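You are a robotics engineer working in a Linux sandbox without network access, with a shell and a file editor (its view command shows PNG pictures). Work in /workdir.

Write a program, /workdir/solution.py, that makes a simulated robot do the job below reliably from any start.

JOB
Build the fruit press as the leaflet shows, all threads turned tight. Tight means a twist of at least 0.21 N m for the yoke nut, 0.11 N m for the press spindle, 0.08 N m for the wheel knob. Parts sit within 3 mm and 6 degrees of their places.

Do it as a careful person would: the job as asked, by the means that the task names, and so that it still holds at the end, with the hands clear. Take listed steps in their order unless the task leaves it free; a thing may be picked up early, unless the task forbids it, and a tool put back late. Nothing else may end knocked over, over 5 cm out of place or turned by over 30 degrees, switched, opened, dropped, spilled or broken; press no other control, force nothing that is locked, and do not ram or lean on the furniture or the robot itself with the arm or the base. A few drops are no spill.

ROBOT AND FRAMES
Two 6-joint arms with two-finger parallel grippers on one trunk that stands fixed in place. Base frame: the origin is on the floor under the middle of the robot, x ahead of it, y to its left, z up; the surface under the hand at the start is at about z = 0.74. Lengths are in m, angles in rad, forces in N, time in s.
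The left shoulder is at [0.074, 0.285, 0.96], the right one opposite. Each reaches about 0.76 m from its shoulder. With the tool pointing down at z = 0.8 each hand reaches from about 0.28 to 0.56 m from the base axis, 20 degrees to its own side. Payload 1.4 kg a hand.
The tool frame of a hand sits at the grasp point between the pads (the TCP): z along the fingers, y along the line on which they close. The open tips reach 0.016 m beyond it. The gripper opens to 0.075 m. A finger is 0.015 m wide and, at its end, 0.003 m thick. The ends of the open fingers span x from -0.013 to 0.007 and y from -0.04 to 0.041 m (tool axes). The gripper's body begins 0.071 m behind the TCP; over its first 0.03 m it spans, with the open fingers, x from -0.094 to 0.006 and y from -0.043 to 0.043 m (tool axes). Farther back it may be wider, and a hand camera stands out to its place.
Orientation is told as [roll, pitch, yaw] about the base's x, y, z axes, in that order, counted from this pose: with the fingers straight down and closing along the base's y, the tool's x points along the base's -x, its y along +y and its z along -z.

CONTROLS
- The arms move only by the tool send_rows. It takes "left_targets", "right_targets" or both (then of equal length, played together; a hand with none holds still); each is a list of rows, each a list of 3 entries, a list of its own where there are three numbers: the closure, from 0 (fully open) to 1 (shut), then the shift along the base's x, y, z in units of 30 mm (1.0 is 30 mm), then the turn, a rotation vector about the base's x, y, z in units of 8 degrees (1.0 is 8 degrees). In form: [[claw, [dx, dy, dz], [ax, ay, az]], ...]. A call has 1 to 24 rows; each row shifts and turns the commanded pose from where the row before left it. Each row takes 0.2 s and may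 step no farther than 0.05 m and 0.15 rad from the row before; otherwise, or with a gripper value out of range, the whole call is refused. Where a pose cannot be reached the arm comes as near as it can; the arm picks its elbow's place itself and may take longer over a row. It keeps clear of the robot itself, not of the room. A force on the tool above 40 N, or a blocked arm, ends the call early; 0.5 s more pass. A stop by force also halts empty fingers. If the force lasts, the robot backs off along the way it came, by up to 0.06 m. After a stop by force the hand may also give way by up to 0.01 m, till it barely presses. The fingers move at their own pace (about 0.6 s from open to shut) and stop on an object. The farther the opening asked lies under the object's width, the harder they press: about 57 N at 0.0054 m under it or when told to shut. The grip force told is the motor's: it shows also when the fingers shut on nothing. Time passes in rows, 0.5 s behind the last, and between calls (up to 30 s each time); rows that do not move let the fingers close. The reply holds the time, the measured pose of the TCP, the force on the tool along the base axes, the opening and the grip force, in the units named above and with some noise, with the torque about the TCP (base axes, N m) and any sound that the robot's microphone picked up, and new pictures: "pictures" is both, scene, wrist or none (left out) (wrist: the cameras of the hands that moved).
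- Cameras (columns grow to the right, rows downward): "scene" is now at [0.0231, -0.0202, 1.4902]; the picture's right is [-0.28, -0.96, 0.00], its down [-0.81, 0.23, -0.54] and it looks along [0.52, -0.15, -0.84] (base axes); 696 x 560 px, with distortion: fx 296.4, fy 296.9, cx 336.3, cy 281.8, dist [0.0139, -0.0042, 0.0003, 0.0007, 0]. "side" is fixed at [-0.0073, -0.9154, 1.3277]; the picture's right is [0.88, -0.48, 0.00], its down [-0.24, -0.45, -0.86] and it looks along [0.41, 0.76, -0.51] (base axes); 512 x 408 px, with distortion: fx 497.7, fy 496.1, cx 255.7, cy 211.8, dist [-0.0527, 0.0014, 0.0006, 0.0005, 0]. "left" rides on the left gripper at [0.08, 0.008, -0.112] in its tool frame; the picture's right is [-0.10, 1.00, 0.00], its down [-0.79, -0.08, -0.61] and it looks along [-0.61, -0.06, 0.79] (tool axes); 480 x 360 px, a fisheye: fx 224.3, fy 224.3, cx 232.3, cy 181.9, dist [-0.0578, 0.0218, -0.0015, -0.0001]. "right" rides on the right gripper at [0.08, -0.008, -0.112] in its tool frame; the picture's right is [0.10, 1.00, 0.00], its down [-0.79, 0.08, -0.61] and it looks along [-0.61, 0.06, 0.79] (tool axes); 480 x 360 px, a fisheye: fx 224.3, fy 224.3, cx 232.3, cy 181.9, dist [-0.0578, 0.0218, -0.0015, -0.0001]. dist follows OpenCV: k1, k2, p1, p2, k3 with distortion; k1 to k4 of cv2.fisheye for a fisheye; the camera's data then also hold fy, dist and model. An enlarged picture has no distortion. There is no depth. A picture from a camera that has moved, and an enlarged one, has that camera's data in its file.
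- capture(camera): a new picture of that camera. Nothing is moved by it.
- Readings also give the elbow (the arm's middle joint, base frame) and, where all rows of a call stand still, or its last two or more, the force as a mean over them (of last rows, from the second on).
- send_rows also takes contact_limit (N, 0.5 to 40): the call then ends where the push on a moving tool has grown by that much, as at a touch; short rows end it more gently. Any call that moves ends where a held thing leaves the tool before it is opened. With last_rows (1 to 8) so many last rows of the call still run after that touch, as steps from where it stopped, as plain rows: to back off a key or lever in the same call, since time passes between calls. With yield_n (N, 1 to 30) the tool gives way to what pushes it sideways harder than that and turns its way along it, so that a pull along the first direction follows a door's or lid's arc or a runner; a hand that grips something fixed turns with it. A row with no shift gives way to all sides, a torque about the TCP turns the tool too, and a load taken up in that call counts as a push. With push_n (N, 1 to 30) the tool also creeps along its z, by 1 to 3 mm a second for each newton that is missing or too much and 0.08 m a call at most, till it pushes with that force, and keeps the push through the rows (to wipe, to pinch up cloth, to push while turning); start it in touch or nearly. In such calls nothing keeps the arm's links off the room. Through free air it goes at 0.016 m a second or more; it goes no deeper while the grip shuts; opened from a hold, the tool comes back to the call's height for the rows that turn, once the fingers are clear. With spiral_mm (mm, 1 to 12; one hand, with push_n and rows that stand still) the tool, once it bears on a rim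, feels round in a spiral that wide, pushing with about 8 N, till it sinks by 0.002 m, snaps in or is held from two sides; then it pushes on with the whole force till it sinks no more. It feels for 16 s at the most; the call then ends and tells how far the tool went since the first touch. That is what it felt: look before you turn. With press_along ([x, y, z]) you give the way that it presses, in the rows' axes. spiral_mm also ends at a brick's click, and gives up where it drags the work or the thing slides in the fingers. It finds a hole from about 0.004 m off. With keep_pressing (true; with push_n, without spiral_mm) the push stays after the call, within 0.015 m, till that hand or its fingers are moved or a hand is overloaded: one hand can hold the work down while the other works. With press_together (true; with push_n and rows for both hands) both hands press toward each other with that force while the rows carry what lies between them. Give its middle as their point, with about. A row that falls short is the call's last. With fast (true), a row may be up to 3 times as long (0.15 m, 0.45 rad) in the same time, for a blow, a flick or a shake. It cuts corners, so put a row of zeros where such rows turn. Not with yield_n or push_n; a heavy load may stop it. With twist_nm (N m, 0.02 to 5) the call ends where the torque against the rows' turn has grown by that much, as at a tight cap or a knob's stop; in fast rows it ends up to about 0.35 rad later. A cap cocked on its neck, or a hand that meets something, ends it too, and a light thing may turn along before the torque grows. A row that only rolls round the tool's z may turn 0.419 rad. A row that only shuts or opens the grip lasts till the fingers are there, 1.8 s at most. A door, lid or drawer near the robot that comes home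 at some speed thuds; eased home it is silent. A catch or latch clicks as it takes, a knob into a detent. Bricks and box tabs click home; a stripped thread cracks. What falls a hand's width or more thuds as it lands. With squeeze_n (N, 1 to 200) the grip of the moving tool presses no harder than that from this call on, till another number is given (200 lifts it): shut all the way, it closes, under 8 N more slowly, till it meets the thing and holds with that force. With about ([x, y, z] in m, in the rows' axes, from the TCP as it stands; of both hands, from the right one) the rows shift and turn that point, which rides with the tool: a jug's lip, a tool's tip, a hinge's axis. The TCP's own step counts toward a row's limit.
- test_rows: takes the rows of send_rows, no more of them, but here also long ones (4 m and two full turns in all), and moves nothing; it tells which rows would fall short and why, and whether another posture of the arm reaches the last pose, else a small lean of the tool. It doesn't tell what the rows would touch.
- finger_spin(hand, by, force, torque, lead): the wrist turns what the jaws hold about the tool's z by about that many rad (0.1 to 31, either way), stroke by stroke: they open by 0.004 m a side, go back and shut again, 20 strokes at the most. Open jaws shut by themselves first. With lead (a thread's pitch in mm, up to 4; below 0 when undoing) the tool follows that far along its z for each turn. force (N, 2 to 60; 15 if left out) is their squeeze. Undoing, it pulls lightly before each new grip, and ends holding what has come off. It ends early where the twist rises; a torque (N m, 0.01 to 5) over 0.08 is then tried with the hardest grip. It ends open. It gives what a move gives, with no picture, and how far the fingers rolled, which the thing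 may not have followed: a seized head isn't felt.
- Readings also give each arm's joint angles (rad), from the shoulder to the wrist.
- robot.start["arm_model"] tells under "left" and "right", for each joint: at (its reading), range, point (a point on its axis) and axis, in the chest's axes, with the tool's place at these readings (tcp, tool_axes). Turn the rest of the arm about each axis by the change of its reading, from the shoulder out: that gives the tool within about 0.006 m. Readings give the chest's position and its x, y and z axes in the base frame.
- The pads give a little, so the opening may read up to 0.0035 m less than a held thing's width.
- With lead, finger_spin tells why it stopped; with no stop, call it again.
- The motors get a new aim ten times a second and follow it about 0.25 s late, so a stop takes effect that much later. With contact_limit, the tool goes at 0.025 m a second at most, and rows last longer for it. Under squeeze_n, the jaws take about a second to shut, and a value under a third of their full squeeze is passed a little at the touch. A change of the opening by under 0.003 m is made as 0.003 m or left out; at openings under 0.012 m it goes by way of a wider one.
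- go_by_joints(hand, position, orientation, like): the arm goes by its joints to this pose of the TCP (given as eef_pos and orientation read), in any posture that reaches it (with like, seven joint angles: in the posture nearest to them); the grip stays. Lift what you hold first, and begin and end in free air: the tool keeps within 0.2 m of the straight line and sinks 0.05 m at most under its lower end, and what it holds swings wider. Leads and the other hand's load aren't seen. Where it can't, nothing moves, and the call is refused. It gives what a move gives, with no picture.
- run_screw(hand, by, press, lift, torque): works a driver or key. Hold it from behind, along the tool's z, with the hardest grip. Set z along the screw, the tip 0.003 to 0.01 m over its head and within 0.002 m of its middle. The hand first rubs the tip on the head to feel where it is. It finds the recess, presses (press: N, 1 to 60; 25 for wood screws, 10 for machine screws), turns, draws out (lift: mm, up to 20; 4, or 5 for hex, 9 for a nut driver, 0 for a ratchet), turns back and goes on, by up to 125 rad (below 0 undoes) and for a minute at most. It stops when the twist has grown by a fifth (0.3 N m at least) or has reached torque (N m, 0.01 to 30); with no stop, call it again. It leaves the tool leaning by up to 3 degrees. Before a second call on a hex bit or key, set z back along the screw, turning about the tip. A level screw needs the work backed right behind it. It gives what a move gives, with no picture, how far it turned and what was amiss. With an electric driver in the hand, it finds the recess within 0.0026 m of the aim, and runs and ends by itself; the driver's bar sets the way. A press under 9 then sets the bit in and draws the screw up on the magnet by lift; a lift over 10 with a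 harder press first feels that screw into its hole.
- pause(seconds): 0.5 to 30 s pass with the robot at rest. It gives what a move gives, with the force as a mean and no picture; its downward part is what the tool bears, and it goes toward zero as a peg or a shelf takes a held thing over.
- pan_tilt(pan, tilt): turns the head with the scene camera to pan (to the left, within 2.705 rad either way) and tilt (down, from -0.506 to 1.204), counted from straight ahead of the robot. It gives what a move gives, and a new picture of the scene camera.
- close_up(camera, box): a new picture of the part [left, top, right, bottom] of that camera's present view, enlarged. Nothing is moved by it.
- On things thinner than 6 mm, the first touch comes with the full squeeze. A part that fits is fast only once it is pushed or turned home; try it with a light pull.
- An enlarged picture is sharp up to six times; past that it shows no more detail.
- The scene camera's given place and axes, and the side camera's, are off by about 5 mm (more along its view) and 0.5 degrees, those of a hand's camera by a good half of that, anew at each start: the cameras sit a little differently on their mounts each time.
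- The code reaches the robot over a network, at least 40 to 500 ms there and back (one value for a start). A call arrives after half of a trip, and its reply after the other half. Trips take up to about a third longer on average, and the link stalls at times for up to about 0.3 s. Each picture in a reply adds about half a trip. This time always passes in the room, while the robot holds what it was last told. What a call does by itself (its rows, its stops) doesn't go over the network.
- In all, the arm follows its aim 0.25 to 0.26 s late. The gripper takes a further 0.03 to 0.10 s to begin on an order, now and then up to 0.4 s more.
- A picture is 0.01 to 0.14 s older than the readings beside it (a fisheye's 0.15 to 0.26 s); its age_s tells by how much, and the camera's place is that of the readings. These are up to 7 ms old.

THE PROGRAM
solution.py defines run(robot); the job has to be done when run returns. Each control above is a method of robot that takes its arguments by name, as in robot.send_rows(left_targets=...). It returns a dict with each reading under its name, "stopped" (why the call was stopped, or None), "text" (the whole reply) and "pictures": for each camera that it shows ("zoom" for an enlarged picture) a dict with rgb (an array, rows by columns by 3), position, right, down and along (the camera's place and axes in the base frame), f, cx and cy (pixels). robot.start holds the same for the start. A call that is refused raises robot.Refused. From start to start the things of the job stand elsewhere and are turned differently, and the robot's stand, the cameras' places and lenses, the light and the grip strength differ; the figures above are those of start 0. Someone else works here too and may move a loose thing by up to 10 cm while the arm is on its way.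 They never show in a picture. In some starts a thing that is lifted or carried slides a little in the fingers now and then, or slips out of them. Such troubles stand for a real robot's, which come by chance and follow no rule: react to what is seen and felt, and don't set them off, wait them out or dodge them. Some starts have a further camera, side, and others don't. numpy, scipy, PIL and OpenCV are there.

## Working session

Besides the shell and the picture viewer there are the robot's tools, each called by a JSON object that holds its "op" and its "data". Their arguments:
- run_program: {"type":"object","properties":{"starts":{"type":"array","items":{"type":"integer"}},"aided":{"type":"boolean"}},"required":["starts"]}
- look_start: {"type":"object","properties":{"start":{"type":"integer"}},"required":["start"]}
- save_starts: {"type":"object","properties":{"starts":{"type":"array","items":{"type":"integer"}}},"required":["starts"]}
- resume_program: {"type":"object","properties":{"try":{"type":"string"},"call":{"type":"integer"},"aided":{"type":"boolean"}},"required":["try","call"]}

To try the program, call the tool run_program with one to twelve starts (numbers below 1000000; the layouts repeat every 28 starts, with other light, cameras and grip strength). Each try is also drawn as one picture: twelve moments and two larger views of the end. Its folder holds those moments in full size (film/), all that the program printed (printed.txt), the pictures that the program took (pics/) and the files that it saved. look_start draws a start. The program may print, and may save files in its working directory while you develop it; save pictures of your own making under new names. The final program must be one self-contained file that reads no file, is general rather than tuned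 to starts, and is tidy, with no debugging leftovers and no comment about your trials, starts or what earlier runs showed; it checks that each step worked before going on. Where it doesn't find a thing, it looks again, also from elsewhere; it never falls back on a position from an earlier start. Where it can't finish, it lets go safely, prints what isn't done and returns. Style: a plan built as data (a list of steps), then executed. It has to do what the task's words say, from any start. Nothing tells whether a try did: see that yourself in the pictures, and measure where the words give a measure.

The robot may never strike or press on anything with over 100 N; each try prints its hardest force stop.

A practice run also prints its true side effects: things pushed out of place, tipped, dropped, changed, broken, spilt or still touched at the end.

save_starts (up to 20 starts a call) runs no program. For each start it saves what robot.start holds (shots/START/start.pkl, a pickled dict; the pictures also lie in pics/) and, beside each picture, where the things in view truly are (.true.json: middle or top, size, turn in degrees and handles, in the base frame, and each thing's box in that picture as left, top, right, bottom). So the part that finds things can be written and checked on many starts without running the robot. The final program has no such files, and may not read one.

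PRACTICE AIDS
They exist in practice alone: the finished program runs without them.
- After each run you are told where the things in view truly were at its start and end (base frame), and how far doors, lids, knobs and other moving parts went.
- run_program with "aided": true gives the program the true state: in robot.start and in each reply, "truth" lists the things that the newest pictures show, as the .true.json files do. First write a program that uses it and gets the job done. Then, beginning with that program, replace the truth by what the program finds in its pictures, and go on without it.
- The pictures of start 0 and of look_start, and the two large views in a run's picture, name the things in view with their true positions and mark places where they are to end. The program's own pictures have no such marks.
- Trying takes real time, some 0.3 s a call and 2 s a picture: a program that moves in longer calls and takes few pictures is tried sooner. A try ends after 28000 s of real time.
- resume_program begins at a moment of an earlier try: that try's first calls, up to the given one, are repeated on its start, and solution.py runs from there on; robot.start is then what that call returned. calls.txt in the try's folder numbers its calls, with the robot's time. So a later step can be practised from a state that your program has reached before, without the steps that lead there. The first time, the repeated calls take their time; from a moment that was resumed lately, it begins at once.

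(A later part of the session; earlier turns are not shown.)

```bash
cd /workdir; cat src/i_planner.py
```

```text
# ---------------------------------------------------------------- planning moves

@dataclass
class Thread:
    torque: float               # N m that count as tight
    travel: float               # from where it starts to where it is tight
    pitch: float


@dataclass(eq=False)
class Place:
    """Where a thing is to go."""
    support: Thing              # None for the table
    local: np.ndarray           # the pose there
    gates: tuple = ()           # where the thing enters something on its way down: height over the place, and play
    thread: Thread = None

    @property
    def pose(self):
        return self.support.pose @ self.local if self.support else self.local

    @property
    def slack(self):
        play = min([play for _, play in self.gates], default=0) / MM
        return doubt((play, play, 0.4), (1.5, 1.5, 2)) if self.support else ON_TABLE

    @property
    def entry(self):
        """Where the thing is set down; a threaded one goes on from there by turning."""
        return raised(self.pose, self.thread.travel if self.thread else 0)


@dataclass
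class Grasp:
    arm: Arm
    pose: np.ndarray            # of the hand
    turn: float                 # of the pinch about the thing's z, a multiple of its fold
    width: float                # of the thing between the pads
    gap: float                  # beside it, for each finger on its way in and out
    cost: float
    firm: bool                  # or a makeshift

    @property
    def opening(self):
        return self.width + 2 * self.gap


@dataclass
class Move:
    take: Grasp
    give: Grasp
    place: Place
    cost: float

    @property
    def fold(self):
        """How the thing will be turned in its place."""
        return at(R=rz(self.give.turn - self.take.turn))


def cheapest(options):
    return min(filter(None, options), key=lambda option: option.cost, default=None)


def turned_about(T, centre, angle):
    """The pose T, turned about the upright through the centre."""
    return pose(centre, rz(angle)) @ pose(-centre) @ T


class Planner:
    TILTS = np.arange(-70, 71, 10) * DEG                    # of the hand on a thing, about the closing line
    GAPS = ((10 * MM, 0.0), (6 * MM, 0.4), (3.5 * MM, 1.5))     # and their costs
    LEAST_ROOM, TRAVEL_HEIGHT, HANDOVER_COST = 0.03, 0.11, 3.0
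    TUCKED = np.array([-0.15, 1.2, 1.45, 0.0])              # the joints between azimuth and roll

    def __init__(self, world, arms):
        self.world, self.arms = world, arms

    @staticmethod
    def arm_clear(arm, joints, terrain):
        elbow, knuckle, wrist = chain(arm.hand, joints)[1][2:5]
        return terrain.clear(np.vstack([np.linspace(elbow, knuckle, 7)[2:], wrist]), 45)

    def hand_fits(self, arm, T, opening, terrain):
        tips, rest = hand_clouds(opening)
        return (terrain.clear(apply(T, tips), 2, 0.5) and terrain.clear(apply(T, rest), 4, 2)
                and self.arm_clear(arm, arm.joints_for(T), terrain))

    @staticmethod
    def rise(points, terrain, margin=8):
        """How far the points have to be lifted to be clear of everything."""
        return max(0.0, margin * MM - terrain.above(points, margin).min())

    def headroom(self, arm, T, cloud, terrain):
        """How high over T the hand is well clear of everything, as far as it reaches."""
        heights = np.linspace(0, self.rise(apply(T, cloud), terrain, 15), 12)
        room = joint_room(arm.joints_for(np.array([raised(T, height) for height in heights])))
        return heights[np.argmax(np.r_[room[1:], -1] < 0.01)]

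    @staticmethod
    def holding(arm, T, grasp):
        """The pose of the hand at which the thing in it is at T; a round thing may be turned any way."""
        hand = T @ inv(arm.hold)
        return hand if arm.held.kind.looks else turned_about(hand, T[:3, 3], yaw_of(grasp.pose @ inv(hand)))

    def sweep(self, arm, T, centre, way, limit=3.3):
        """How far the hand can turn from T about the upright through the centre, that way round."""
        angles = np.arange(0.1, limit, 0.1)
        room = joint_room(arm.joints_for(np.array([turned_about(T, centre, way * angle) for angle in angles])))
        return 0.1 * np.argmax(np.r_[room, -1] < self.LEAST_ROOM)

    def grasps(self, kind, T, terrain, rise, threaded=False, only=None):
        """For each arm and way to hold a thing at T, the best grasp from which the hand can rise that far."""
        styles = list(itertools.product(kind.pinches + kind.makeshifts, (0, np.pi) if kind.looks else (0,), self.TILTS))
        firm = len(styles) * len(kind.pinches) // len(kind.pinches + kind.makeshifts)
        holds = np.array([frame @ at(R=rz(flip) @ ry(-tilt)) @ pose(-PAD) for (frame, _), flip, tilt in styles])
        poses = T @ np.array(around(kind.folds, at()))[:, None] @ holds
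        lifted, lean = pose(UP * rise) @ poses, np.arccos(np.clip(poses[..., 2, 2], -1, 1))
        found = {}
        for arm in self.arms:
            joints = arm.joints_for(poses)
            room = np.minimum(joint_room(joints), joint_room(arm.joints_for(lifted)))
            costs = (lean / (25 * DEG)) ** 2 + 0.25 / (room.clip(0, 0.5) + 0.05) + 0.1 * joints[..., 5] ** 2 * (not threaded)
            for fold, style in sorted(zip(*np.nonzero((room > self.LEAST_ROOM) & (lean < 62 * DEG))), key=costs.item):
                hand, cost, width = poses[fold, style], costs[fold, style], styles[style][0][1]
                best = found.get((arm, style))
                if (best and best.cost <= cost) or (only is not None and (arm, style) not in only):
                    continue
                cost += style >= firm
                if threaded:
                    stroke = self.sweep(arm, hand, T[:3, 3], -1)
                    cost += 3.3 - stroke if stroke >= 1.2 else np.inf
                for gap, more in self.GAPS:
                    if cost + more < (best.cost if best else np.inf) and self.hand_fits(arm, hand, width + 2 * gap, terrain):
                        found[arm, style] = Grasp(arm, hand, 2 * np.pi * fold / kind.folds, width, gap, cost + more, style < firm)
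                        break
        return found

    def grasps_at(self, thing, T, without, threaded=False, only=None):
        """The grasps on a thing at T, given the terrain without it."""
        shape = thing.kind.shape
        rise = self.rise(apply(T, shape.skin), without)
        return self.grasps(thing.kind, T, Terrain(without.heights, [(shape, T)]), rise, threaded, only)

    @staticmethod
    def pair(takes, gives, place):
        return cheapest(Move(take, gives[key], place, take.cost + gives[key].cost)
                        for key, take in takes.items() if key in gives)

    def stops(self, thing, without, spacing=0.045):
        """Free places where a thing can stand for a while."""
        shape = thing.kind.shape
        spots = ground_grid(spacing)
        spots = spots[self.world.room_around(spots) > 0.05]
        turns = np.arange(4) * np.pi / 4 if thing.kind.folds == 2 else [0]
        places = [Place(None, flat(x, y, turn)) for x, y, _ in spots for turn in turns]
        places = [place for place in places if without.clear(apply(place.pose, shape.skin), 18, -1)
                  and self.world.room_around(apply(place.pose, shape.skin)).min() > 0.025]
        homes = [home for home in self.world.homes(thing) if without.clear(apply(home.pose, shape.skin * 0.8), 0, -3)]
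        return homes + places

    def move(self, thing, places):
        """The next move that brings a thing to one of the places: straight, or to a stop where it is taken anew."""
        without = self.world.terrain([thing])
        takes = self.grasps_at(thing, thing.pose, without)
        gives = {place: {key: grasp for key, grasp in self.grasps_at(thing, place.entry, without, bool(place.thread)).items()
                         if grasp.firm} for place in places}
        ends = [grasp for grasps in gives.values() for grasp in grasps.values()]
        if not takes or not ends:
            raise Failed(f'no hand gets at the {thing.name}' if ends else f'no hand gets the {thing.name} to its place')
        best = cheapest(self.pair(takes, gives[place], place) for place in places)
        easiest = cheapest(takes.values()), cheapest(ends)
        if not best or best.cost > sum(grasp.cost for grasp in easiest) + self.HANDOVER_COST + 1.5:
            stops = sorted(self.stops(thing, without), key=lambda stop: (stop.support is None) * 0.1 + max(
                abs(norm(stop.pose[:2, 3] - SHOULDER[grasp.arm.hand][:2]) - 0.36) for grasp in easiest))
            for stop in stops[:16]:
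                there = self.grasps_at(thing, stop.pose, without)
                first = self.pair(takes, there, stop)
                second = cheapest(self.pair(there, gives[place], place) for place in places)
                if first and second:
                    first.cost += second.cost + self.HANDOVER_COST + 3 * (thing.kind.topples and stop.support is None)
                    best = cheapest([best, first])
        if not best:
            raise Failed(f'there is no way to bring the {thing.name} to its place')
        return best

    def move_aside(self, thing, keep_free, goal):
        """A move that takes a thing off the ground that these shapes cover, to where it is handy for the goal."""
        without = self.world.terrain([thing])
        takes = self.grasps_at(thing, thing.pose, without)
        shoulder = min(SHOULDER.values(), key=lambda shoulder: norm(shoulder - goal))
        stops = sorted(self.stops(thing, Terrain(without.heights, keep_free), 0.025),
                       key=lambda stop: abs(norm(stop.pose[:2, 3] - shoulder[:2]) - 0.33)
                       + 0.3 * norm(stop.pose[:3, 3] - thing.pose[:3, 3]))
        after = Terrain(without.heights, keep_free[-1:])
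        for stop in stops:
            move = self.pair(takes, self.grasps_at(thing, stop.pose, after, only=takes), stop)
            if move and move.cost < cheapest(takes.values()).cost + 4:
                return move
        raise Failed(f'there is no room for the {thing.name}')

    def site(self):
        """Where to pull the base so that the hands reach over it, and what lies in the way."""
        world = self.world
        start, outline = world.base.pose, apply(world.base.pose, BASE.shape.cloud(8 * MM)) * [1, 1, 0] + UP * TABLE_Z
        near_rack = min(HANDS, key=lambda hand: norm(SHOULDER[hand] - world.rack.middle))
        loose = [thing for thing in world.located([world.base, world.rack, world.holder])]
        fixed = world.terrain([world.base, *loose], walls=False)
        skins = {thing: apply(thing.pose, thing.kind.shape.skin[::3]) * [1, 1, 0] + UP * TABLE_Z for thing in loose}
        footprint = Terrain(0 * world.floor, [(BASE.shape, start)])

        def reach_cost(point):
            away = {hand: norm(point[:2] - SHOULDER[hand][:2]) for hand in HANDS}
            return 40 * max(0, min(away.values()) - 0.385) + 15 * max(0, away[near_rack] - 0.41)
        best = (reach_cost(start[:3, 3]) - 0.4, start, [])
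        for angle in yaw_of(start) + np.r_[30:151:5, 210:331:5] * DEG:
            in_way = set()
            for shift in np.outer(np.arange(0.01, 0.3, 0.01), heading(angle)):
                if world.room_around(start[:3, 3] + shift) < 0.07 or not fixed.clear(outline + shift, 15, -1):
                    break
                in_way |= {thing for thing in loose if not footprint.clear(skins[thing] - shift, 15, -1)}
                cost = reach_cost(start[:3, 3] + shift) + 2 * norm(shift) + sum(
                    0.1 + 10 * thing.kind.shape.radius for thing in in_way)
                if cost < best[0]:
                    best = (cost, shifted(start, shift), [thing for thing in loose if thing in in_way])
        return best[1:]

    def pull(self, goal):
        """A grasp on the base's rim, on the side toward the goal."""
        base, terrain = self.world.base, self.world.terrain()
        shift = goal[:3, 3] - base.pose[:3, 3]
        options = []
        for pinch_place in itertools.product(BASE.pinches, around(2, at())):
            (frame, width), side = pinch_place
            askew = abs(wrap(bearing(apply(base.pose @ side, frame[:3, 3]) - base.pose[:3, 3]) - bearing(shift)))
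            if askew < 16 * DEG:
                rim = Kind('rim', BASE.shape, (), 1, 1, ((side @ frame, width),))
                ends = self.grasps(rim, goal, self.world.terrain([base], [(BASE.shape, goal)]), 0.03)
                move = self.pair(self.grasps(rim, base.pose, terrain, 0.03), ends, None)
                options += [(move.cost + 10 * askew, move.take)] if move else []
        if not options:
            raise Failed('no hand gets at the rim of the press base')
        return min(options, key=lambda option: option[0])[1]

    def outlook(self, arm, point, side=0.0):
        """A pose well over everything from which the hand's camera looks at the point, turned about that far aside."""
        terrain, cloud = self.world.terrain(), np.vstack(hand_clouds(WIDEST))
        turns = sorted(np.arange(-180, 180, 20) * DEG, key=lambda turn: abs(turn - side))
        for turn, height, tilt in itertools.product(turns, (0.22, 0.17, 0.26), (0, 20 * DEG, -20 * DEG)):
            R = rz(bearing(point - SHOULDER[arm.hand]) + turn) @ ry(-tilt)
            ray = R @ arm.mount[:3, 2]
            T = pose(point + ray * height / ray[2], R)
            joints = arm.joints_for(T)
            if (joint_room(joints) > 0.1 and terrain.clear(apply(T, cloud), 45 if arm.calibration.looks < 2 else 20)
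                    and self.arm_clear(arm, joints, terrain)):
                return T
        return None

    def route(self, arm, T, opening=None):
        """Joint angles that lead to T: straight up, across above everything, and straight down."""
        terrain, begin = self.world.terrain(), arm.calibration.pose_at(arm.target)
        cloud = arm.cloud(opening)
        if joint_room(arm.joints_for(T)) < -0.03:
            raise Failed(f'the {arm.hand} arm does not reach that far')
        far = norm(T[:2, 3] - begin[:2, 3]) > 0.05

        def upward(end, cloud, margin, spare):
            points = apply(end, cloud)
            needed = self.rise(points, terrain, margin)
            wanted = max(needed + spare, far * (TABLE_Z + self.TRAVEL_HEIGHT - points[:, 2].min()))
            heights = np.linspace(0, wanted, int(np.ceil(wanted / 0.02)) + 1)
            path = arm.joints_for(np.array([raised(end, height) for height in heights]))
            reached = np.argmax(np.r_[joint_room(path[1:]), -1] < 0)
            return list(path[:reached + 1]) if heights[reached] >= needed - 2 * MM else None

        def across(corners, margin):
            path = []
            for a, b in zip(corners, corners[1:]):
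                ends = [forward(arm.hand, joints) for joints in (a, (a + b) / 2, b)]
                steps = [twist_of(inv(A) @ B) for A, B in zip(ends, ends[1:])]
                count = int(sum(max(norm(step[:3]) / 0.042, norm(step[3:]) / 0.13) for step in steps)) + 1
                fine = np.linspace(a, b, 3 * count + 1)[1:]
                if not all(terrain.clear(apply(arm.calibration.pose_at(joints), cloud), margin, margin - 2)
                           and self.arm_clear(arm, joints, terrain) for joints in fine):
                    return None
                path += list(fine[2::3])
            return path

        for margin, spare in itertools.product((15, 8, 3), (0.0, 0.05)):
            up, down = upward(begin, arm.cloud(), margin, spare), upward(T, cloud, margin, spare)
            for share in (0, 0.2, 0.4, 0.7, 1) if up and down else ():
                corners = [end + share * (np.r_[end[0], self.TUCKED, end[5]] - end) for end in (up[-1], down[-1])]
                path = across([up[-1], *(corners if share else ()), down[-1]], margin)
                if path:
                    return up[1:], path + down[::-1] * (len(down) > 1)
        raise Failed(f'the {arm.hand} arm finds no clear way')
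```

```bash
cd /workdir; cat src/j_job.py src/k_plan.py
```

```text
# ---------------------------------------------------------------- doing the steps

class Missing(Failed):
    """A thing is not where it was thought to be."""

    def __init__(self, thing):
        super().__init__(f'the {thing.name} is not where it was')
        self.thing = thing


class Job:
    PARKED = {'left': np.array([-0.35, -0.3, 0.97, 1.37, 0, 0]), 'right': np.array([0, -0.3, 0.97, 1.37, 0, 0])}
    HOLD_DOUBTS = (doubt((1.5, 0.5, 0.3), (1, 2, 1)), doubt((4, 0.7, 4), (2, 8, 2)))      # as taken; after a slide
    HOVER, PRESS = 5 * MM, 3 * MM
    PROBES = [(0, 0), (0, 0)] + [radius * heading(2.4 * k)[:2] for k, radius in enumerate(np.sqrt(np.linspace(0.5, 6, 22)))]

    def __init__(self, robot):
        self.world, self.arms = World(), [Arm(robot, hand) for hand in HANDS]
        self.head, self.planner = Head(robot, self.world), Planner(self.world, self.arms)

    # ---- getting about

    def travel(self, arm, T, opening=None):
        for other in self.arms:
            if other is not arm:
                self.park(other)
        up, onward = self.planner.route(arm, T, opening)
        if up:
            arm.follow(up)
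        if opening:
            arm.set_opening(opening)
        arm.arrive(onward[:-1], T)

    def park(self, arm):
        if not arm.parked:
            up, onward = self.planner.route(arm, arm.calibration.pose_at(self.PARKED[arm.hand]))
            if up:
                arm.follow(up)
            arm.follow(onward, exact=False)
            arm.parked = True

    # ---- looking

    def look(self, arm, wanted=(), points=None):
        """Takes a picture with the hand's camera and learns from it where the hand, its load and the things are."""
        view = arm.picture(points)
        camera = arm.calibration.freedom(arm.motors, arm.sides)
        view.pose, screens = arm.pose @ arm.mount, arm.screens()
        if arm.held:
            self.find_load(arm, view, screens)
            screens.append(Item(arm.held.kind.shape, arm.pose @ arm.hold, rides=True))
        fit = self.world.fit(view, camera, screens, wanted)
        if fit:
            mine = fit.columns[camera]
            arm.calibration.learn(arm.sides, camera, fit.amounts[mine], fit.covariance[mine, mine])
            view.pose = arm.pose @ arm.mount
        return view

    def find_load(self, arm, view, screens):
        """Measures how the thing in the hand lies there."""
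        if arm.emptied:
            raise Blocked(f'the {arm.held.name} has slipped out of the {arm.hand} hand')
        for doubts, hold in zip(self.HOLD_DOUBTS, (arm.first_hold, arm.hold)):
            item = Item(arm.held.kind.shape, arm.pose @ hold, (Freedom(arm.pose @ pose(PAD), np.diag(doubts)),))
            fit = Fit(view, [item], None, screens).search()
            if item.fits and np.abs(fit.amounts).max() < 3:
                arm.hold = inv(arm.pose) @ fit.pose_of(item)
                arm.first_hold = arm.first_hold if doubts is self.HOLD_DOUBTS[0] else arm.hold
                return

    def sight(self, arm, thing, points):
        """A look that has to show the thing, or something that rests on it."""
        def shows(points, share):
            for link in thing.stack:
                link.loosen(share)
            view = self.look(arm, thing.stack, points)
            if thing.doubt[5] > 20 * DEG:
                self.world.find_turn(thing, view, arm.screens())
            return any(other.shown for other in self.world.things if thing in other.stack)
        if not (shows(points, 0.4) or shows(points, 1.5) or (shows(None, 3) and shows(points, 0.4))):
            raise Missing(thing)

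    def calibrate(self, arm):
        """Looks at the things on the arm's side from a few places, which shows the errors of its joints."""
        near = sorted(self.world.located(), key=lambda thing: norm(thing.middle - SHOULDER[arm.hand]))
        middle = np.mean([thing.middle for thing in near[:4]] + [self.world.base.middle] * 3, 0)
        for side in (0, 0.9, -0.9, 0.4, -0.4):
            T = self.planner.outlook(arm, middle, side)
            if T is not None and arm.calibration.looks < 3:
                self.travel(arm, T, 0.07)
                self.look(arm)
        if arm.calibration.looks < 2:
            raise Failed(f'the {arm.hand} camera does not show the parts')

    def prepare(self):
        for arm in self.arms:
            arm.find_fingers()
            arm.follow(np.linspace(arm.joints, self.PARKED[arm.hand], 14)[1:], exact=False)
            arm.parked = True
        self.head.survey()

    # ---- taking and putting

    def reach_for(self, thing, grasp):
        """Shuts the fingers on a thing; gives its pose in the hand, or None where it lies too unlike what was planned."""
        arm, hold = grasp.arm, inv(grasp.pose) @ thing.pose
        if arm.calibration.looks < 2:
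            self.calibrate(arm)

        def over(height):
            return raised(thing.pose @ inv(hold), height)
        terrain = self.world.terrain()
        low = self.planner.rise(apply(over(0), hand_clouds(grasp.opening)[0]), terrain, 15) - 5 * MM
        high = max(low, self.planner.headroom(arm, over(0), arm.cloud(grasp.opening), terrain))
        self.travel(arm, over(high), grasp.opening)
        self.look(arm)
        for _ in range(3):
            self.sight(arm, thing, np.vstack([apply(thing.pose, thing.kind.shape.skin[::5]), arm.pose[:3, 3]]))
            change = twist_of(inv(grasp.pose) @ over(0))
            if norm(change[:3]) > 15 * MM or norm(change[3:]) > 7 * DEG:
                return None
            miss = arm.miss(over(low))
            arm.settle(over(low), 0.3 * grasp.gap)
            if miss < 2 * grasp.gap:
                break
        arm.follow(arm.straight(over(0), 8 * MM), still=1)
        if arm.miss(over(0)) > 4 * MM:
            raise Blocked(f'the fingers do not get around the {thing.name}')
        arm.resume(1.0)
        aside = apply(inv(arm.pose) @ over(0), PAD) - PAD
        arm.jaws(0)
        if not -4.5 * MM < arm.opening - grasp.width < 2.5 * MM:
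            arm.jaws(grasp.opening)
            raise Missing(thing)
        return shifted(hold, aside * [1, 0, 1])

    def put(self, thing, move):
        arm, grasp, place, fold, shape = move.give.arm, move.give, move.place, move.fold, thing.kind.shape

        def over(height, aside=(0, 0)):
            seat = shifted(place.entry @ fold, np.r_[aside, height])
            return self.planner.holding(arm, seat, grasp)

        def look(height):
            points = apply(place.entry @ fold, shape.skin[::5])
            points = np.vstack([points + UP * height, points, apply(arm.pose @ arm.hold, shape.skin[::5])])
            points = np.vstack([points[points[:, 2] < points[:, 2].min() + height + 0.03], arm.pose[:3, 3]])
            if place.support:
                self.sight(arm, place.support.stack[0], points)
            else:
                self.look(arm, (), points)

        def height():
            return (arm.pose @ arm.hold)[2, 3] - place.entry[2, 3]
        top = max([0, *(gate for gate, _ in place.gates)]) + self.HOVER
        high = max(top, self.planner.headroom(arm, over(0), arm.cloud(), self.world.terrain()))
        self.travel(arm, over(high))
        look(high)
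        aside = (0, 0)
        for gate, play in place.gates or ((0, 5 * MM),):
            for attempt, probe in enumerate(self.PROBES):
                aside = np.array(probe) * min(play, 1.2 * MM)
                if attempt % 4 == 0 and (play < 3 * MM or attempt):
                    arm.settle(over(gate + self.HOVER), 2 * MM)
                    look(gate + self.HOVER)
                depth = min(7 * MM, gate + self.PRESS)
                arm.come_down(over(gate - depth, aside), depth + 9 * MM)
                if gate < 2 * MM or height() < gate - min(3.5 * MM, gate / 2):
                    break
            else:
                raise Failed(f'the {thing.name} does not go in')
        for press in (self.PRESS, 3 * self.PRESS):
            if height() > MM or press == self.PRESS:
                arm.follow(arm.straight(over(-press, aside), 4 * MM), still=1)
        if height() > 2.5 * MM:
            raise Failed(f'the {thing.name} does not go all the way down')
        if place.thread:
            self.screw(arm, grasp, place)
        self.release(arm, grasp.opening, place.pose @ fold, place)
        self.back_off(arm, thing)

    def release(self, arm, opening, T, place):
        arm.resume(1.0)
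        arm.jaws(opening)
        arm.held.put(T, place.support, place.slack)
        arm.held = None

    def back_off(self, arm, thing):
        """Lifts the open hand off a thing and looks at it."""
        height = self.planner.rise(apply(arm.pose, hand_clouds(arm.opening)[0]), self.world.terrain(), 15)
        T = raised(arm.pose, height)
        arm.follow(arm.straight(T, 8 * MM), still=1)
        self.sight(arm, thing, apply(thing.pose, thing.kind.shape.skin[::5]))

    def carry(self, thing, move):
        """Makes a move. Where the thing cannot be put in its place, it goes back to where it came from."""
        arm, width = move.take.arm, move.take.width
        hold = self.reach_for(thing, move.take)
        if hold is None:
            return
        origin = next((home for home in self.world.homes(thing) if self.sits(thing, home)), Place(thing.support, thing.local))
        arm.held, arm.held_width, arm.hold, arm.first_hold, thing.local = thing, width, hold, hold, None
        try:
            self.put(thing, move)
        except Failed:
            if arm.held and not arm.emptied:
                self.put(thing, Move(move.take, move.take, origin, 0))
            raise

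    def screw(self, arm, grasp, place):
        raise KeyError('no screwing yet')

    # ---- the base

    def bring_base_near(self):
        """One move toward having the base where the hands reach over it; true once it is there."""
        base = self.world.base
        goal, in_way = self.planner.site()
        if in_way:
            way = [(BASE.shape, blend(base.pose, goal, share)) for share in np.linspace(0, 1, 7)]
            self.carry(in_way[0], self.planner.move_aside(in_way[0], way, goal[:3, 3]))
        elif not np.allclose(goal, base.pose):
            self.pull(self.planner.pull(goal), goal[:3, 3] - base.pose[:3, 3])
        else:
            return True

    def pull(self, grasp, shift):
        """Drags the base by its rim, with a pull that grows till it follows."""
        arm, base = grasp.arm, self.world.base
        if self.reach_for(base, grasp) is None:
            return
        start, before, way, force, done = arm.pose, base.pose, shift / norm(shift), 4.0, 0.0
        for _ in range(40):
            aim = min(done + 0.015, norm(shift))
            joints = arm.joints_for(shifted(start, way * aim))
            try:
                arm.follow([joints], lead=jacobian(arm.hand, joints)[:3].T @ (way * force + UP * 6) / arm.STIFFNESS, still=1)
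            except Blocked:
                break
            done = (arm.pose[:3, 3] - start[:3, 3]) @ way
            force += (aim - done - 2 * MM) * 130
            if done > norm(shift) - 5 * MM or force > 25:
                break
        done = (arm.pose[:3, 3] - start[:3, 3]) @ way
        arm.follow([arm.joints_for(shifted(start, way * done))], still=1)
        base.put(shifted(before, (arm.pose[:3, 3] - start[:3, 3]) * [1, 1, 0]), None, ON_TABLE)
        base.loosen(2)
        arm.resume(1.0)
        arm.jaws(grasp.opening)
        self.back_off(arm, base)

    # ---- the steps

    def sits(self, thing, place):
        if not thing.located or thing.support is not place.support:
            return False
        off = inv(place.local) @ thing.local
        askew = abs(wrap(yaw_of(off), 2 * np.pi / thing.kind.folds)) if thing.kind.looks and not place.thread else 0
        return norm(off[:3, 3]) < 2.8 * MM and max(tilt_of(off), askew) < 5.5 * DEG

    def done(self, step):
        return any(self.sits(step.thing, place) and (step.thing.tight or not place.thread) for place in step.places)

    def find_again(self, thing):
        """Looks for a thing that is not where it was; or for what it rests on, if that has gone with it."""
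        gone = next(link for link in thing.stack if link is thing or not link.shown)
        gone.support = gone.local = None
        for arm in self.arms:
            self.park(arm)
        self.head.survey()
        if not gone.located:
            raise Failed(f'the {gone.name} cannot be found')

    def persist(self, action, tries=6):
        """Repeats an action, with what it takes to make up for a mishap, till it tells that it is done."""
        trouble = Failed('too many attempts')
        for _ in range(tries):
            try:
                if action():
                    return
            except Failed as mishap:
                trouble = mishap
                self.recover(mishap)
        raise trouble

    def recover(self, mishap):
        for arm in self.arms:
            if arm.emptied:
                lost, arm.held = arm.held, None
                lost.support = None
                self.find_again(lost)
        if any(arm.held for arm in self.arms):
            raise mishap
        if isinstance(mishap, Missing):
            self.find_again(mishap.thing)

    def do(self, step):
        thing = step.thing
        free = [place for place in step.places
                if not any(self.sits(other, place) for other in self.world.things if other is not thing)]

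        def attempt():
            self.carry(thing, self.planner.move(thing, free))
            return self.done(step)
        self.persist(attempt)


# ---------------------------------------------------------------- the plan

@dataclass
class Step:
    text: str
    thing: Thing
    places: list                # any of these that is still free will do


def make_plan(world):
    """The steps of the leaflet, in its order."""
    def places(support, poses, gates_mm, thread=None):
        return [Place(support, local, tuple(np.array(gates_mm) * MM), thread) for local in poses]
    base, sieve, spindle = world.base, world.sieve, world.spindle
    pocket_depth, cap_top = SIEVE_TOP - SIEVE_FLOOR, DISH_FLOOR + SIEVE_FLOOR + BLOCK_TOP - CAP_SOCKET + CAP_HEIGHT
    pockets = places(sieve, around(10, at(STAVE_RING, z=SIEVE_FLOOR)), [(STAVE_LENGTH, 4), (pocket_depth, 1)])
    studs = places(base, around(2, at(POST_X, z=POST_SHOULDER + YOKE_TOP)), [(0, 0.6)],
                   Thread(0.21, (STUD_TOP - POST_SHOULDER - YOKE_TOP) * MM, 1.5 * MM))
    spindle_thread = Thread(0.11, (POST_SHOULDER + BUSH_TOP - THREAD_FOOT - cap_top) * MM, 4 * MM)
    knob_thread = Thread(0.08, (SPINDLE_TOP - HEX_TOP - HUB_TOP) * MM, 1.5 * MM)
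    return [
        Step('lay the sieve in the dish', sieve, places(base, [at(z=DISH_FLOOR)], [(4.1, 1.5)])),
        *[Step(f'stand {stave.name} in a pocket', stave, pockets)
          for stave in sorted(world.staves, key=lambda stave: -stave.middle[0])],
        Step('set the hoop over the staves', world.hoop,
             places(sieve, [at(z=SIEVE_FLOOR + STAVE_LENGTH - HOOP_SKIRT)], [(HOOP_SKIRT, 1.5)])),
        Step('lower the block into the basket', world.block,
             places(sieve, [at(z=SIEVE_FLOOR)], [(STAVE_LENGTH + 3, 3), (pocket_depth, 2.5)])),
        Step('set the cap on the block', world.cap, places(world.block, [at(z=BLOCK_TOP - CAP_SOCKET)], [(CAP_SOCKET, 1)])),
        Step('lay the yoke on the posts', world.yoke,
             places(base, [at(z=POST_SHOULDER)], [(STUD_TOP - POST_SHOULDER, 0.6)])),
        *[Step(f'screw the {nut.name} tight', nut, studs) for nut in world.nuts],
        Step('screw the spindle down tight', spindle, places(base, [at(z=cap_top)], [(THREAD_FOOT, 1)], spindle_thread)),
        Step('set the wheel on the spindle', world.wheel,
             places(spindle, [at(z=HEX_TOP)], [(SPINDLE_TOP - HEX_TOP, 2.5), (SQUARE_TOP - HEX_TOP, 0.6)])),
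        Step('screw the knob tight', world.knob, places(spindle, [at(z=HEX_TOP + HUB_TOP)], [(0, 0.6)], knob_thread))]
```

```bash
cd /workdir; cat dev/wrap.py dev/lib.py dev/sm.py dev/ed.py dev/crop.py dev/dims.py dev/q2.py dev/p1.py; cat dev/allsurvey.sh; ls runs shots
```

```text
import lib
from lib import *
import gzip,hashlib,traceback
KINDS={k.name:k for k in vars(lib).values() if isinstance(k,Kind)}
G=dict(n=0,job=None,fits=[],last=None,pic=0)
def log(*a):
    with open('log.txt','a') as f: print(f"[{G['n']}]",*a,file=f)
def crash():
    t=traceback.format_exc(); log(t); print(f"[{G['n']}]",t.strip().split('\n')[-1][:100])
class Proxy:
    def __init__(s,r): s._r=r; s.start=r.start; s.Refused=r.Refused
    def __getattr__(s,name):
        f=getattr(s._r,name)
        def g(**k):
            r=f(**k); G['n']+=1
            if 'left_eef_pos' not in r:
                os.makedirs('looks',exist_ok=True); p=dict(next(iter(r['pictures'].values()))); p['rgb']=cv2.imencode('.png',p['rgb'])[1]; pickle.dump(p,open(f"looks/{G['n']:04d}.pic",'wb')); return r
            G['last']=r; G['nm']=G['n']
            extra=[l for l in r.get('text','').split('\n') if not l.startswith(('left_','right_','time','chest','head')) and 'joints allow' not in l and 'stops so far' not in l and 'icture' not in l and l.strip()]
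            if extra or r.get('stopped'): log('TEXT',r.get('stopped'),' | '.join(extra)[:400])
            return r
        return g
def key(r): return hashlib.md5(repr([r['time'],list(r['left_eef_pos']),list(r['right_eef_pos'])]).encode()).hexdigest()[:12]
def save(tag,extra=None,path=None):
    job=G['job']
    for a in job.arms: a.lens.rgb=a.lens.gx=a.lens.gy=None
    class P(pickle.Pickler):
        def persistent_id(s,o): return 'robot' if isinstance(o,Proxy) else o.name if isinstance(o,Kind) and o.name in KINDS else None
    os.makedirs('/workdir/states',exist_ok=True); k=key(G['last'])
    with gzip.open(path or f'/workdir/states/{k}.pkl','wb',1) as f: P(f).dump((job,G['nm'],extra))
    if not path: log('STATE',tag,k,'call',G['nm'],'t',G['last']['time'])
def load(k,robot=None):
    class P(pickle.Unpickler):
        def persistent_load(s,i): return robot if i=='robot' else KINDS[i]
    with gzip.open(k if '/' in k else f'/workdir/states/{k}.pkl','rb') as f: return P(f).load()
def hook(cls,name,before=None,after=None):
    f=getattr(cls,name)
    def g(s,*a,**k):
        if before: before(s,*a,**k)
        r=f(s,*a,**k)
        if after: after(s,r,*a,**k)
        return r
    setattr(cls,name,g)
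def fmt(x,d=1): return '('+' '.join(f'{v:.{d}f}' for v in x)+')'
def ms(i): return f'{i.seen}/{i.match*100:.0f}/{i.weakest*100:.0f}'
def sent(a,r,rows,**k):
    T=a.calibration.pose_at(a.target); P=a.pose
    log(f' {a.hand[0]} rows{len(rows)} z{(P[2,3]-TABLE_Z)*1e3:.0f} lag',fmt((apply(P,PAD)-apply(T,PAD))*1e3),fmt(np.degrees(rlog(P[:3,:3]@T[:3,:3].T))),'F',fmt(a.force,0),'M',fmt(a.moment,2),f'w{a.opening*1e3:.1f}')
def refined(f,r,*a,**k):
    if f not in G['fits']: G['fits'].append(f)
def before_look(j,arm,*a,**k):
    if isinstance(arm.robot,Proxy): os.makedirs('looks',exist_ok=True); save('',(arm,a,k),f"looks/{G['n']+1:04d}.pkl")
    G['fits']=[]; G['was']=(arm.pose,arm.hold,{t:t.pose for t in j.world.located()}); G['t0']=time.process_time()
def after_look(j,view,arm,wanted=(),points=None):
    P,H,was=G['was']; ts=[t for t in j.world.things if t.sighting and t.sighting.seen>=12 and t.located]; ts=sorted(ts,key=lambda t:(t not in wanted,-t.sighting.seen))[:4]
    s=' '.join(f"{t.name.split()[-1]}:{ms(t.sighting)}"+(fmt((t.middle-apply(was[t],t.kind.shape.centre))*1e3) if t in wanted else '') for t in ts)
    mine=[f for f in G['fits'] if f.camera is None]
    h=f" held {ms(mine[-1].items[0])} d"+fmt(twist_of(pose(-PAD)@arm.hold@inv(H)@pose(PAD))*U) if arm.held and mine else ''
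    log(' LOOK',arm.hand[0],'corr',fmt((arm.pose[:3,3]-P[:3,3])*1e3),fmt(np.degrees(rlog(arm.pose[:3,:3]@P[:3,:3].T))),s+h,f"{time.process_time()-G['t0']:.1f}s")
    items=[Item(t.kind.shape,t.pose) for t in j.world.in_view(view)]+([Item(arm.held.kind.shape,arm.pose@arm.hold)] if arm.held else [])
    if items:
        F=Fit(view,items,None,arm.screens()); F._sample()
        if len(F.owner):
            px,nn,_=F._linearise(); wh,st=view.edges_across(px,nn,2.5); F.hits=(np.minimum(2*st,1)*np.exp(-.5*(wh/.9)**2)).max(1)
        os.makedirs('ov',exist_ok=True); cv2.imwrite(f"ov/{G['n']:04d}.jpg",draw(F,1.5),[1,88])
hook(Arm,'_send',after=sent); hook(Fit,'refine',after=refined); hook(Job,'look',before_look,after_look)
def bcarry(j,thing,m): log('CARRY',thing.name,m.take.arm.hand,f'tilt {np.degrees(tilt_of(m.take.pose)):.0f}/{np.degrees(tilt_of(m.give.pose)):.0f} gaps {m.take.gap*1e3:.0f}/{m.give.gap*1e3:.0f} cost {m.cost:.1f} to',m.place.support.name if m.place.support else 'table',fmt(m.place.local[:3,3]*1e3,0)); save('carry')
def acarry(j,r,thing,m):
    if thing.located: log('PLACED',thing.name,fmt(twist_of(inv(m.place.pose@m.fold)@thing.pose)*U))
hook(Job,'carry',bcarry,acarry)
hook(Job,'put',lambda j,t,m:save('put',(t,m)))
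hook(Job,'screw',lambda j,*a:save('screw',a))
hook(Job,'pull',lambda j,g,s:(log('PULL',fmt(s*1e3)),save('pull')))
hook(Arm,'find_fingers',after=lambda a,r:log('fingers',a.hand,r,fmt(a.mount[:3,3]*1e3)))
hook(Job,'find_again',lambda j,t:log('MISSING',t.name),lambda j,r,t:log('FOUND',fmt(t.pose[:3,3]*1e3,0)))
hook(Job,'recover',lambda j,m:(log('NOTE mishap',m),save('recover',str(m))))
def begin(robot):
    robot=Proxy(robot); G['last']=robot.start
    if robot.start['time']==0:
        job=G['job']=Job(robot); job.prepare(); log('missing',[t.name for t in job.world.things if not t.located]); save('prepared'); return job,None
    job,G['n'],extra=load(key(robot.start),robot); G['job']=job; G['nm']=G['n']; return job,extra

def START(): return int(os.getcwd().split('start')[-1].split('_')[0])
class Replay:
    def __init__(s,d,n): s.d,s.n=d,n
    def pic(s):
        p=pickle.load(open(f'{s.d}/looks/{s.n:04d}.pic','rb')); p['rgb']=cv2.imdecode(p['rgb'],1); s.n+=1; return p
    def capture(s,camera): return {'pictures':{camera:s.pic()}}
    def close_up(s,**k): return {'pictures':{'zoom':s.pic()}}
def replay(d,n):
    job,_,(arm,a,k)=load(f'{d}/looks/{n:04d}.pkl',Replay(d,n)); G['job']=job; G['n']=n; return job,arm,a,k
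import sys,glob,json,pickle,time,os
for _f in sorted(glob.glob('/workdir/src/*.py')): exec(compile(open(_f).read(),_f,'exec'))
np.set_printoptions(precision=4,suppress=True,linewidth=170)
U=np.r_[[1000]*3,[57.3]*3]
def loadpic(path):
    if path.endswith('.png'): path=path[:-4]
    p=json.load(open(path+'.json')); p['rgb']=cv2.imread(path+'.png')[...,::-1].copy(); return p
def draw(F,k=2,gamma=0.7,im=None):
    if im is None: im=cv2.resize((255*(F.view.rgb[...,::-1]/255.)**gamma).astype('uint8'),None,fx=k,fy=k,interpolation=cv2.INTER_CUBIC)
    if len(getattr(F,'owner',[])):
        px=F.view.project(F._points()[0]); hits=F.hits if len(getattr(F,'hits',[]))==len(px) else np.zeros(len(px))
        for u,h in zip(px,hits):
            cv2.circle(im,tuple(int(v) for v in ((u+.5)*k-.5)*16),12,(0,255,0) if h>.5 else (0,0,255),-1,cv2.LINE_AA,4)
    return im
def truth(s): 
    out={}
    for f in glob.glob(f'/workdir/shots/{s}/pics/*.true.json'):
        t=json.load(open(f)); 
        for x in (t if isinstance(t,list) else t['things']): out[x['name'],tuple(x['centre'])]=x
    return list(out.values())
DEBUG=os.environ.get('DEBUG')
import sys,re
# compact summary of a run's log: one line per carry
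for d in sys.argv[1:]:
    print('==',d); cur=None; out=[]
    for l in open(d+'/log.txt'):
        m=re.match(r'\[(\d+)\] (.*)',l)
        if not m:
            if re.match(r'\w+[.\w]*: ',l): out.append('  !'+l.strip()[:150])
            continue
        n,t=int(m[1]),m[2]
        if t.startswith('CARRY'): cur=dict(n=n,looks=0,moves=0,put=None); out.append(f"{n} "+re.sub(r' (tilt|gaps|cost)','',t[6:].split(' to ')[0])+(' >table' if 'to table' in t else ' >home' if ('to rack' in t or 'to holder' in t) else ''))
        elif t.startswith('STATE put') and cur: cur['put']=n; cur['looks0']=cur['looks']; out[-1]+=f' put@{t.split()[4]}'
        elif t.startswith('STATE carry'): out[-1]+=f' @{t.split()[4]}'
        elif t.startswith('STATE screw'): out[-1]+=f' screw@{t.split()[4]}'
        elif t.startswith(' LOOK') and cur: cur['looks']+=1
        elif t.startswith('PLACED'): out[-1]+=f" calls {(cur['put'] or n)-cur['n']}+{n-(cur['put'] or n)} looks {cur['looks']} "+t[t.index('('):]
        elif t.startswith(('PULL','MISSING','FOUND','TEXT','missing','NOTE','SCREW')) and t!='missing []' and t.strip()!='TEXT None stops so far: 1': out.append(f'  {n} {t[:130]}')
    print('\n'.join(out))
def sub(f,a,b):
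    f='/workdir/src/'+f if '/' not in f else f
    s=open(f).read(); assert s.count(a)==1,(f,a,s.count(a)); open(f,'w').write(s.replace(a,b))
def between(f,a,b,new):
    f='/workdir/src/'+f if '/' not in f else f
    s=open(f).read(); assert s.count(a)==1,(f,a,s.count(a)); i=s.index(a); j=s.index(b,i+1) if b else len(s); open(f,'w').write(s[:i]+new+s[j:])
from wrap import *
# crop.py out  run:look:expr:half_mm[:o] ...   expr gives a world point from w (world), arm
ims=[]; os.chdir('/tmp')
for spec in sys.argv[2:]:
    r,n,e,h,*o=spec.split(';'); job,arm,a,k=replay('/workdir/runs/'+r,int(n)); v=job.look(arm,*a,**k); w=job.world
    held=lambda:arm.pose@arm.hold
    P=eval(e); P=P[:3,3] if P.ndim==2 else P; c=v.project(P); s=200/(float(h)*MM*v.focal[0]/norm(P-v.pose[:3,3]))
    M=np.array([[s,0,200-s*c[0]],[0,s,200-s*c[1]]]); im=cv2.warpAffine((255*(v.rgb[...,::-1]/255.)**.7).astype('uint8'),M,(400,400),flags=cv2.INTER_CUBIC)
    if o:
        F=Fit(v,[Item(t.kind.shape,t.pose) for t in w.in_view(v)]+([Item(arm.held.kind.shape,held())] if arm.held else []),None,arm.screens()); F._sample()
        for u in v.project(F._points()[0]): cv2.circle(im,tuple((((u-c)*s+200)*16).astype(int).tolist()),18,(255,0,255),-1,cv2.LINE_AA,4)
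    cv2.putText(im,n,(3,12),0,.45,(0,255,255)); ims.append(im)
while len(ims)%4 and len(ims)>4: ims.append(ims[0]*0)
cv2.imwrite('/workdir/v/'+sys.argv[1],np.vstack([np.hstack(ims[i:i+4]) for i in range(0,len(ims),4)]),[1,90])
from lib import *
def fitdims(build,P,obs,prior=1.5,reaches=(10,7,5,4,3,2,2),show=None):
    """obs: list of (view, T, doubts, screens). fits dims P (dict) and each pose"""
    names=list(P); x0=np.array([P[k] for k in names],float); x=x0.copy(); Ts=[o[1] for o in obs]; A=[np.zeros(6) for o in obs]
    for reach in reaches:
        sh=build(**dict(zip(names,x))); shs=[build(**dict(zip(names,x+d))) for d in np.eye(len(x))*.2]
        n=len(x)+6*len(obs); H=np.zeros((n,n)); g=np.zeros(n); Fs=[]
        for i,(v,T0,dd,scr) in enumerate(obs):
            T=T0@offset(A[i]*dd); it=Item(sh,T,(Freedom(T,np.diag(dd)),)); F=Fit(v,[it],None,scr); F._sample(); px,nm,rates=F._linearise()
            eye=apply(inv(T),v.pose[:3,3]); J=np.zeros((len(px),n)); J[:,len(x)+6*i:len(x)+6*i+6]=np.einsum('ni,nik->nk',nm,rates)
            from scipy.spatial import cKDTree
            for j,s2 in enumerate(shs):
                E=s2.edges_from(eye); k=cKDTree(E*[1,1,1,.003,.003,.003]).query(F.local*[1,1,1,.003,.003,.003])[1]; d=E[k,:3]-F.local[:,:3]; d-=F.local[:,3:]*(d*F.local[:,3:]).sum(1)[:,None]
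                d[norm(d,axis=1)>.35*MM]=0; d[norm(d,axis=1)<.05*MM]=0
                J[:,j]=((v.project(apply(T,F.local[:,:3]+d))-px)*nm).sum(1)/.2
            w,s=v.edges_across(px,nm,reach); pull=s*np.exp(-.5*(w/(reach/1.8))**2); W=pull.sum(1)/(pull.sum(1)+.15); m=(pull*w).sum(1)/(pull.sum(1)+1e-9)
            H+=J.T@(J*W[:,None]); g+=J.T@(W*m); F.hits=(np.minimum(2*s,1)*np.exp(-.5*(w/.9)**2)).max(1); Fs.append(F)
        pr=np.r_[np.full(len(x),1/prior**2),np.ones(6*len(obs))]; cur=np.r_[x-x0,np.concatenate(A)]
        d=np.linalg.solve(H+np.diag(pr),g-pr*cur); x+=d[:len(x)]; A=[a+b for a,b in zip(A,d[len(x):].reshape(-1,6))]
    sd=np.sqrt(np.diag(inv(H+np.diag(pr))))
    print(' '.join(f'{k}={v:.1f}({s:.1f})' for k,v,s in zip(names,x,sd)),[round(F.hits.mean(),2) for F in Fs])
    if show:
        ims=[]
        for F in Fs:
            px=F.view.project(F._points()[0]); c=(px.min(0)+px.max(0))/2; r=(px.max(0)-px.min(0)).max()*.58; k=240/r
            M=np.array([[k,0,240-k*c[0]],[0,k,240-k*c[1]]]); im=cv2.warpAffine((255*(F.view.rgb[...,::-1]/255.)**.6).astype('uint8'),M,(480,480),flags=cv2.INTER_CUBIC)
            for u,h in zip(px,F.hits): cv2.circle(im,tuple((((u-c)*k+240)*16).astype(int).tolist()),14,(0,255,0) if h>.5 else (255,0,255),-1,cv2.LINE_AA,4)
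            ims.append(im)
        while len(ims)%4: ims.append(ims[0]*0)
        cv2.imwrite(show,np.vstack([np.hstack(ims[i:i+4]) for i in range(0,len(ims),4)]))
    return dict(zip(names,x))
from wrap import *
from dims import fitdims
job,n,extra=load('5a9a18b2d46c'); a=job.arms[1]
T=a.pose@a.hold
def build(R,fl,ao,ao2,ao3,ai,ai2,ai3,zt,zc,zw,hw,w0,w1):
    side=np.array([[w0,hw],[w1,hw]]); wedge=np.vstack([side,(side*[1,-1]@rz(np.pi/5)[:2,:2].T)[::-1]])
    s=[prism(R,0,fl,show='t'),
       prism(polygon(10,ao),fl,zt,polygon(10,ao2),show='tbsT'),
       prism(polygon(10,ao2),fl,zc,polygon(10,ao3),show='T'),
       prism(polygon(10,ai2),fl,zt,polygon(10,ai),show='tTBS'),
       prism(polygon(10,ai3),fl,zc,polygon(10,ai2),show='tb')]
    s+=[prism(wedge,fl,zw,place=p,show='t') for p in around(10,at())]
    return Shape(s)
obs=[]
for name in ('025_zoom','002_zoom','017_right','023_right'):
    p=loadpic('/workdir/runs/013_start5/pics/'+name); v=View(p)
    from lib import inverse as ik
    # true pose guess via calibration
    arm=job.arms[0 if name=='002_zoom' else 1]
    scr=[]
    v0=v.pose.copy()
    s=pickle.load(open('/workdir/shots/5/start.pkl','rb')); hand=arm.hand
    roll,pitch,yaw=s[f'{hand}_orientation']; T0=pose(s[f'{hand}_eef_pos'], rz(yaw)@ry(pitch)@rx(roll)); m0=inv(T0)@View(s['pictures'][hand]).pose
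    H=pose(v0[:3,3]-v0[:3,:3]@inv(m0)[:3,:3].T@np.zeros(3),v0[:3,:3])@inv(m0)
    if 'zoom' in name: print(name, np.degrees(rlog(H[:3,:3])))
    P=arm.calibration.pose_at(ik(hand,H)); v.pose=P@arm.mount
    op={'025_zoom':.034}.get(name,.07)
    scr=[Item(PALM,P)]+[Item(FINGERS[sd],P@pose((0,sd*op/2,0))) for sd in FINGERS]
    it=Item(SIEVE.shape,T,(freedom(T,(12,12,6) if name=='002_zoom' else 4,2),)); F=Fit(v,[it],None,scr).search(); print(name,it.seen,it.match)
    obs.append((v,F.pose_of(it),doubt(3,2),scr))
P=dict(R=60.5,fl=4,ao=57,ao2=55.5,ao3=54,ai=41.8,ai2=43.3,ai3=44.8,zt=17.6,zc=14.5,zw=15,hw=12.6,w0=44.8,w1=54)
r=fitdims(build,P,obs,prior=1.0,reaches=(5,4,3,3,2,2,2),show='/workdir/v/a.jpg')
from lib import *
from s2 import topmap
class R0:
    def __init__(s,n): s.start=pickle.load(open(f'/workdir/shots/{n}/start.pkl','rb'))
def load(n):
    w=World(); P,w.floor,w.spare,_=pickle.load(open(f'/tmp/world{n}.pkl','rb'))
    for t in w.things: t.local,t.doubt=P[t.name]
    fix={7:{w.cap:(0.385,0.098),w.nuts[1]:(0.363,0.033),w.knob:(0.352,-0.03)},1:{w.cap:(0.21,-0.287)},12:{w.wheel:(0.2,0.55)}}
    for t,xy in fix.get(n,{}).items(): t.put(flat(*xy),None,ON_TABLE)
    r=R0(n); arms=[Arm(r,h) for h in HANDS]; return w,arms,Planner(w,arms)
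def sim(pl,th,mv):
    a=mv.take.arm; out=f'{a.hand[0]}{np.degrees(tilt_of(mv.take.pose)):.0f}'+('' if mv.take.firm else 'm')+('' if mv.take.gap>.009 else f'g{mv.take.gap*1e3:.0f}')+('' if mv.give.gap>.009 else f'G{mv.give.gap*1e3:.0f}')
    for b in pl.arms:
        if b is not a: b.target=np.array([0,-0.3,0.97,1.37,0,0])
    a.held=None; a.opening=mv.take.opening; a.set_opening(a.opening); n=0
    try:
        n+=sum(map(len,pl.route(a,mv.take.pose)))
    except Failed as e: out+='!take'
    a.target=a.joints_for(mv.take.pose); a.hold=inv(mv.take.pose)@th.pose; a.held=th; th.local=None; th.support=None; a.opening=mv.take.width
    try: n+=sum(map(len,pl.route(a,mv.give.pose)))
    except Failed as e: out+='!give'
    a.target=a.joints_for(mv.give.pose); th.put(mv.give.pose@a.hold,mv.place.support,SEATED); a.held=None
    if mv.place.thread: out+=f's{pl.sweep(a,mv.give.pose,th.pose[:3,3],-1):.1f}'; th.put(raised(th.pose,-mv.place.thread.travel),th.support,SEATED)
    return out+f'/{mv.cost:.0f}'
if __name__=='__main__':
  for n in map(int,sys.argv[1:]):
    t0=time.time(); w,arms,pl=load(n); line=[]; used=set()
    for a in arms: a.target=np.array([0,-0.3,0.97,1.37,0,0])
    goal,way=pl.site(); d=goal[:3,3]-w.base.pose[:3,3]
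    print(n,'drag',(d[:2]*1e3).round(),'dist',[float(round(norm(goal[:2,3]-SHOULDER[h][:2]),3)) for h in HANDS],[t.name for t in way],round(time.time()-t0,1))
    try:
        if norm(d)>0:
            keep=[(BASE.shape,blend(w.base.pose,goal,k)) for k in np.linspace(0,1,6)]
            for t in way: line.append(t.name+':'+sim(pl,t,pl.move_aside(t,keep,goal[:3,3])))
            g=pl.pull(goal); line.append(f'pull {g.arm.hand} {np.degrees(tilt_of(g.pose)):.0f}'); w.base.local=goal
        cv2.imwrite(f'../v/m{n}.png',topmap(w,3))
        for st in make_plan(w):
            o=[]
            for k in range(3):
                mv=pl.move(st.thing,[p for p in st.places if p not in used]); o.append(sim(pl,st.thing,mv))
                if mv.place in st.places: used.add(mv.place); break
            line.append((st.thing.name.split()[-1]+':' if st.thing.kind is not STAVE else '')+'>'.join(o))
    except Failed as e: line.append('FAILED '+str(e))
    print('   ',' '.join(line),round(time.time()-t0),'s',flush=True)
export OMP_NUM_THREADS=1 OPENBLAS_NUM_THREADS=1; cd /workdir/dev
python3 s2.py 008_start{0..9} > /tmp/sa.txt 2>&1 & python3 s2.py 008_start{10,11} 011_start{12..19} > /tmp/sb.txt 2>&1; wait; cat /tmp/sa.txt /tmp/sb.txt | sed 's/array//g'
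runs:
002_start0
003_start0
004_start0
005_start0
006_start0
007_start0
008_start0
008_start1
008_start10
008_start11
008_start2
008_start3
008_start4
008_start5
008_start6
008_start7
008_start8
008_start9
009_start0
010_start0
010_start1
010_start2
010_start3
011_start12
011_start13
011_start14
011_start15
011_start16
011_start17
011_start18
011_start19
012_start0
012_start3
012_start5
012_start7
013_start5
014_start2
014_start5
015_start2
016_start2
017_start0
017_start2
017_start3
017_start5
018_start0
018_start2
018_start3
018_start5

shots:
0
1
10
11
12
13
14
15
16
17
18
19
2
3
4
5
6
7
8
9
```

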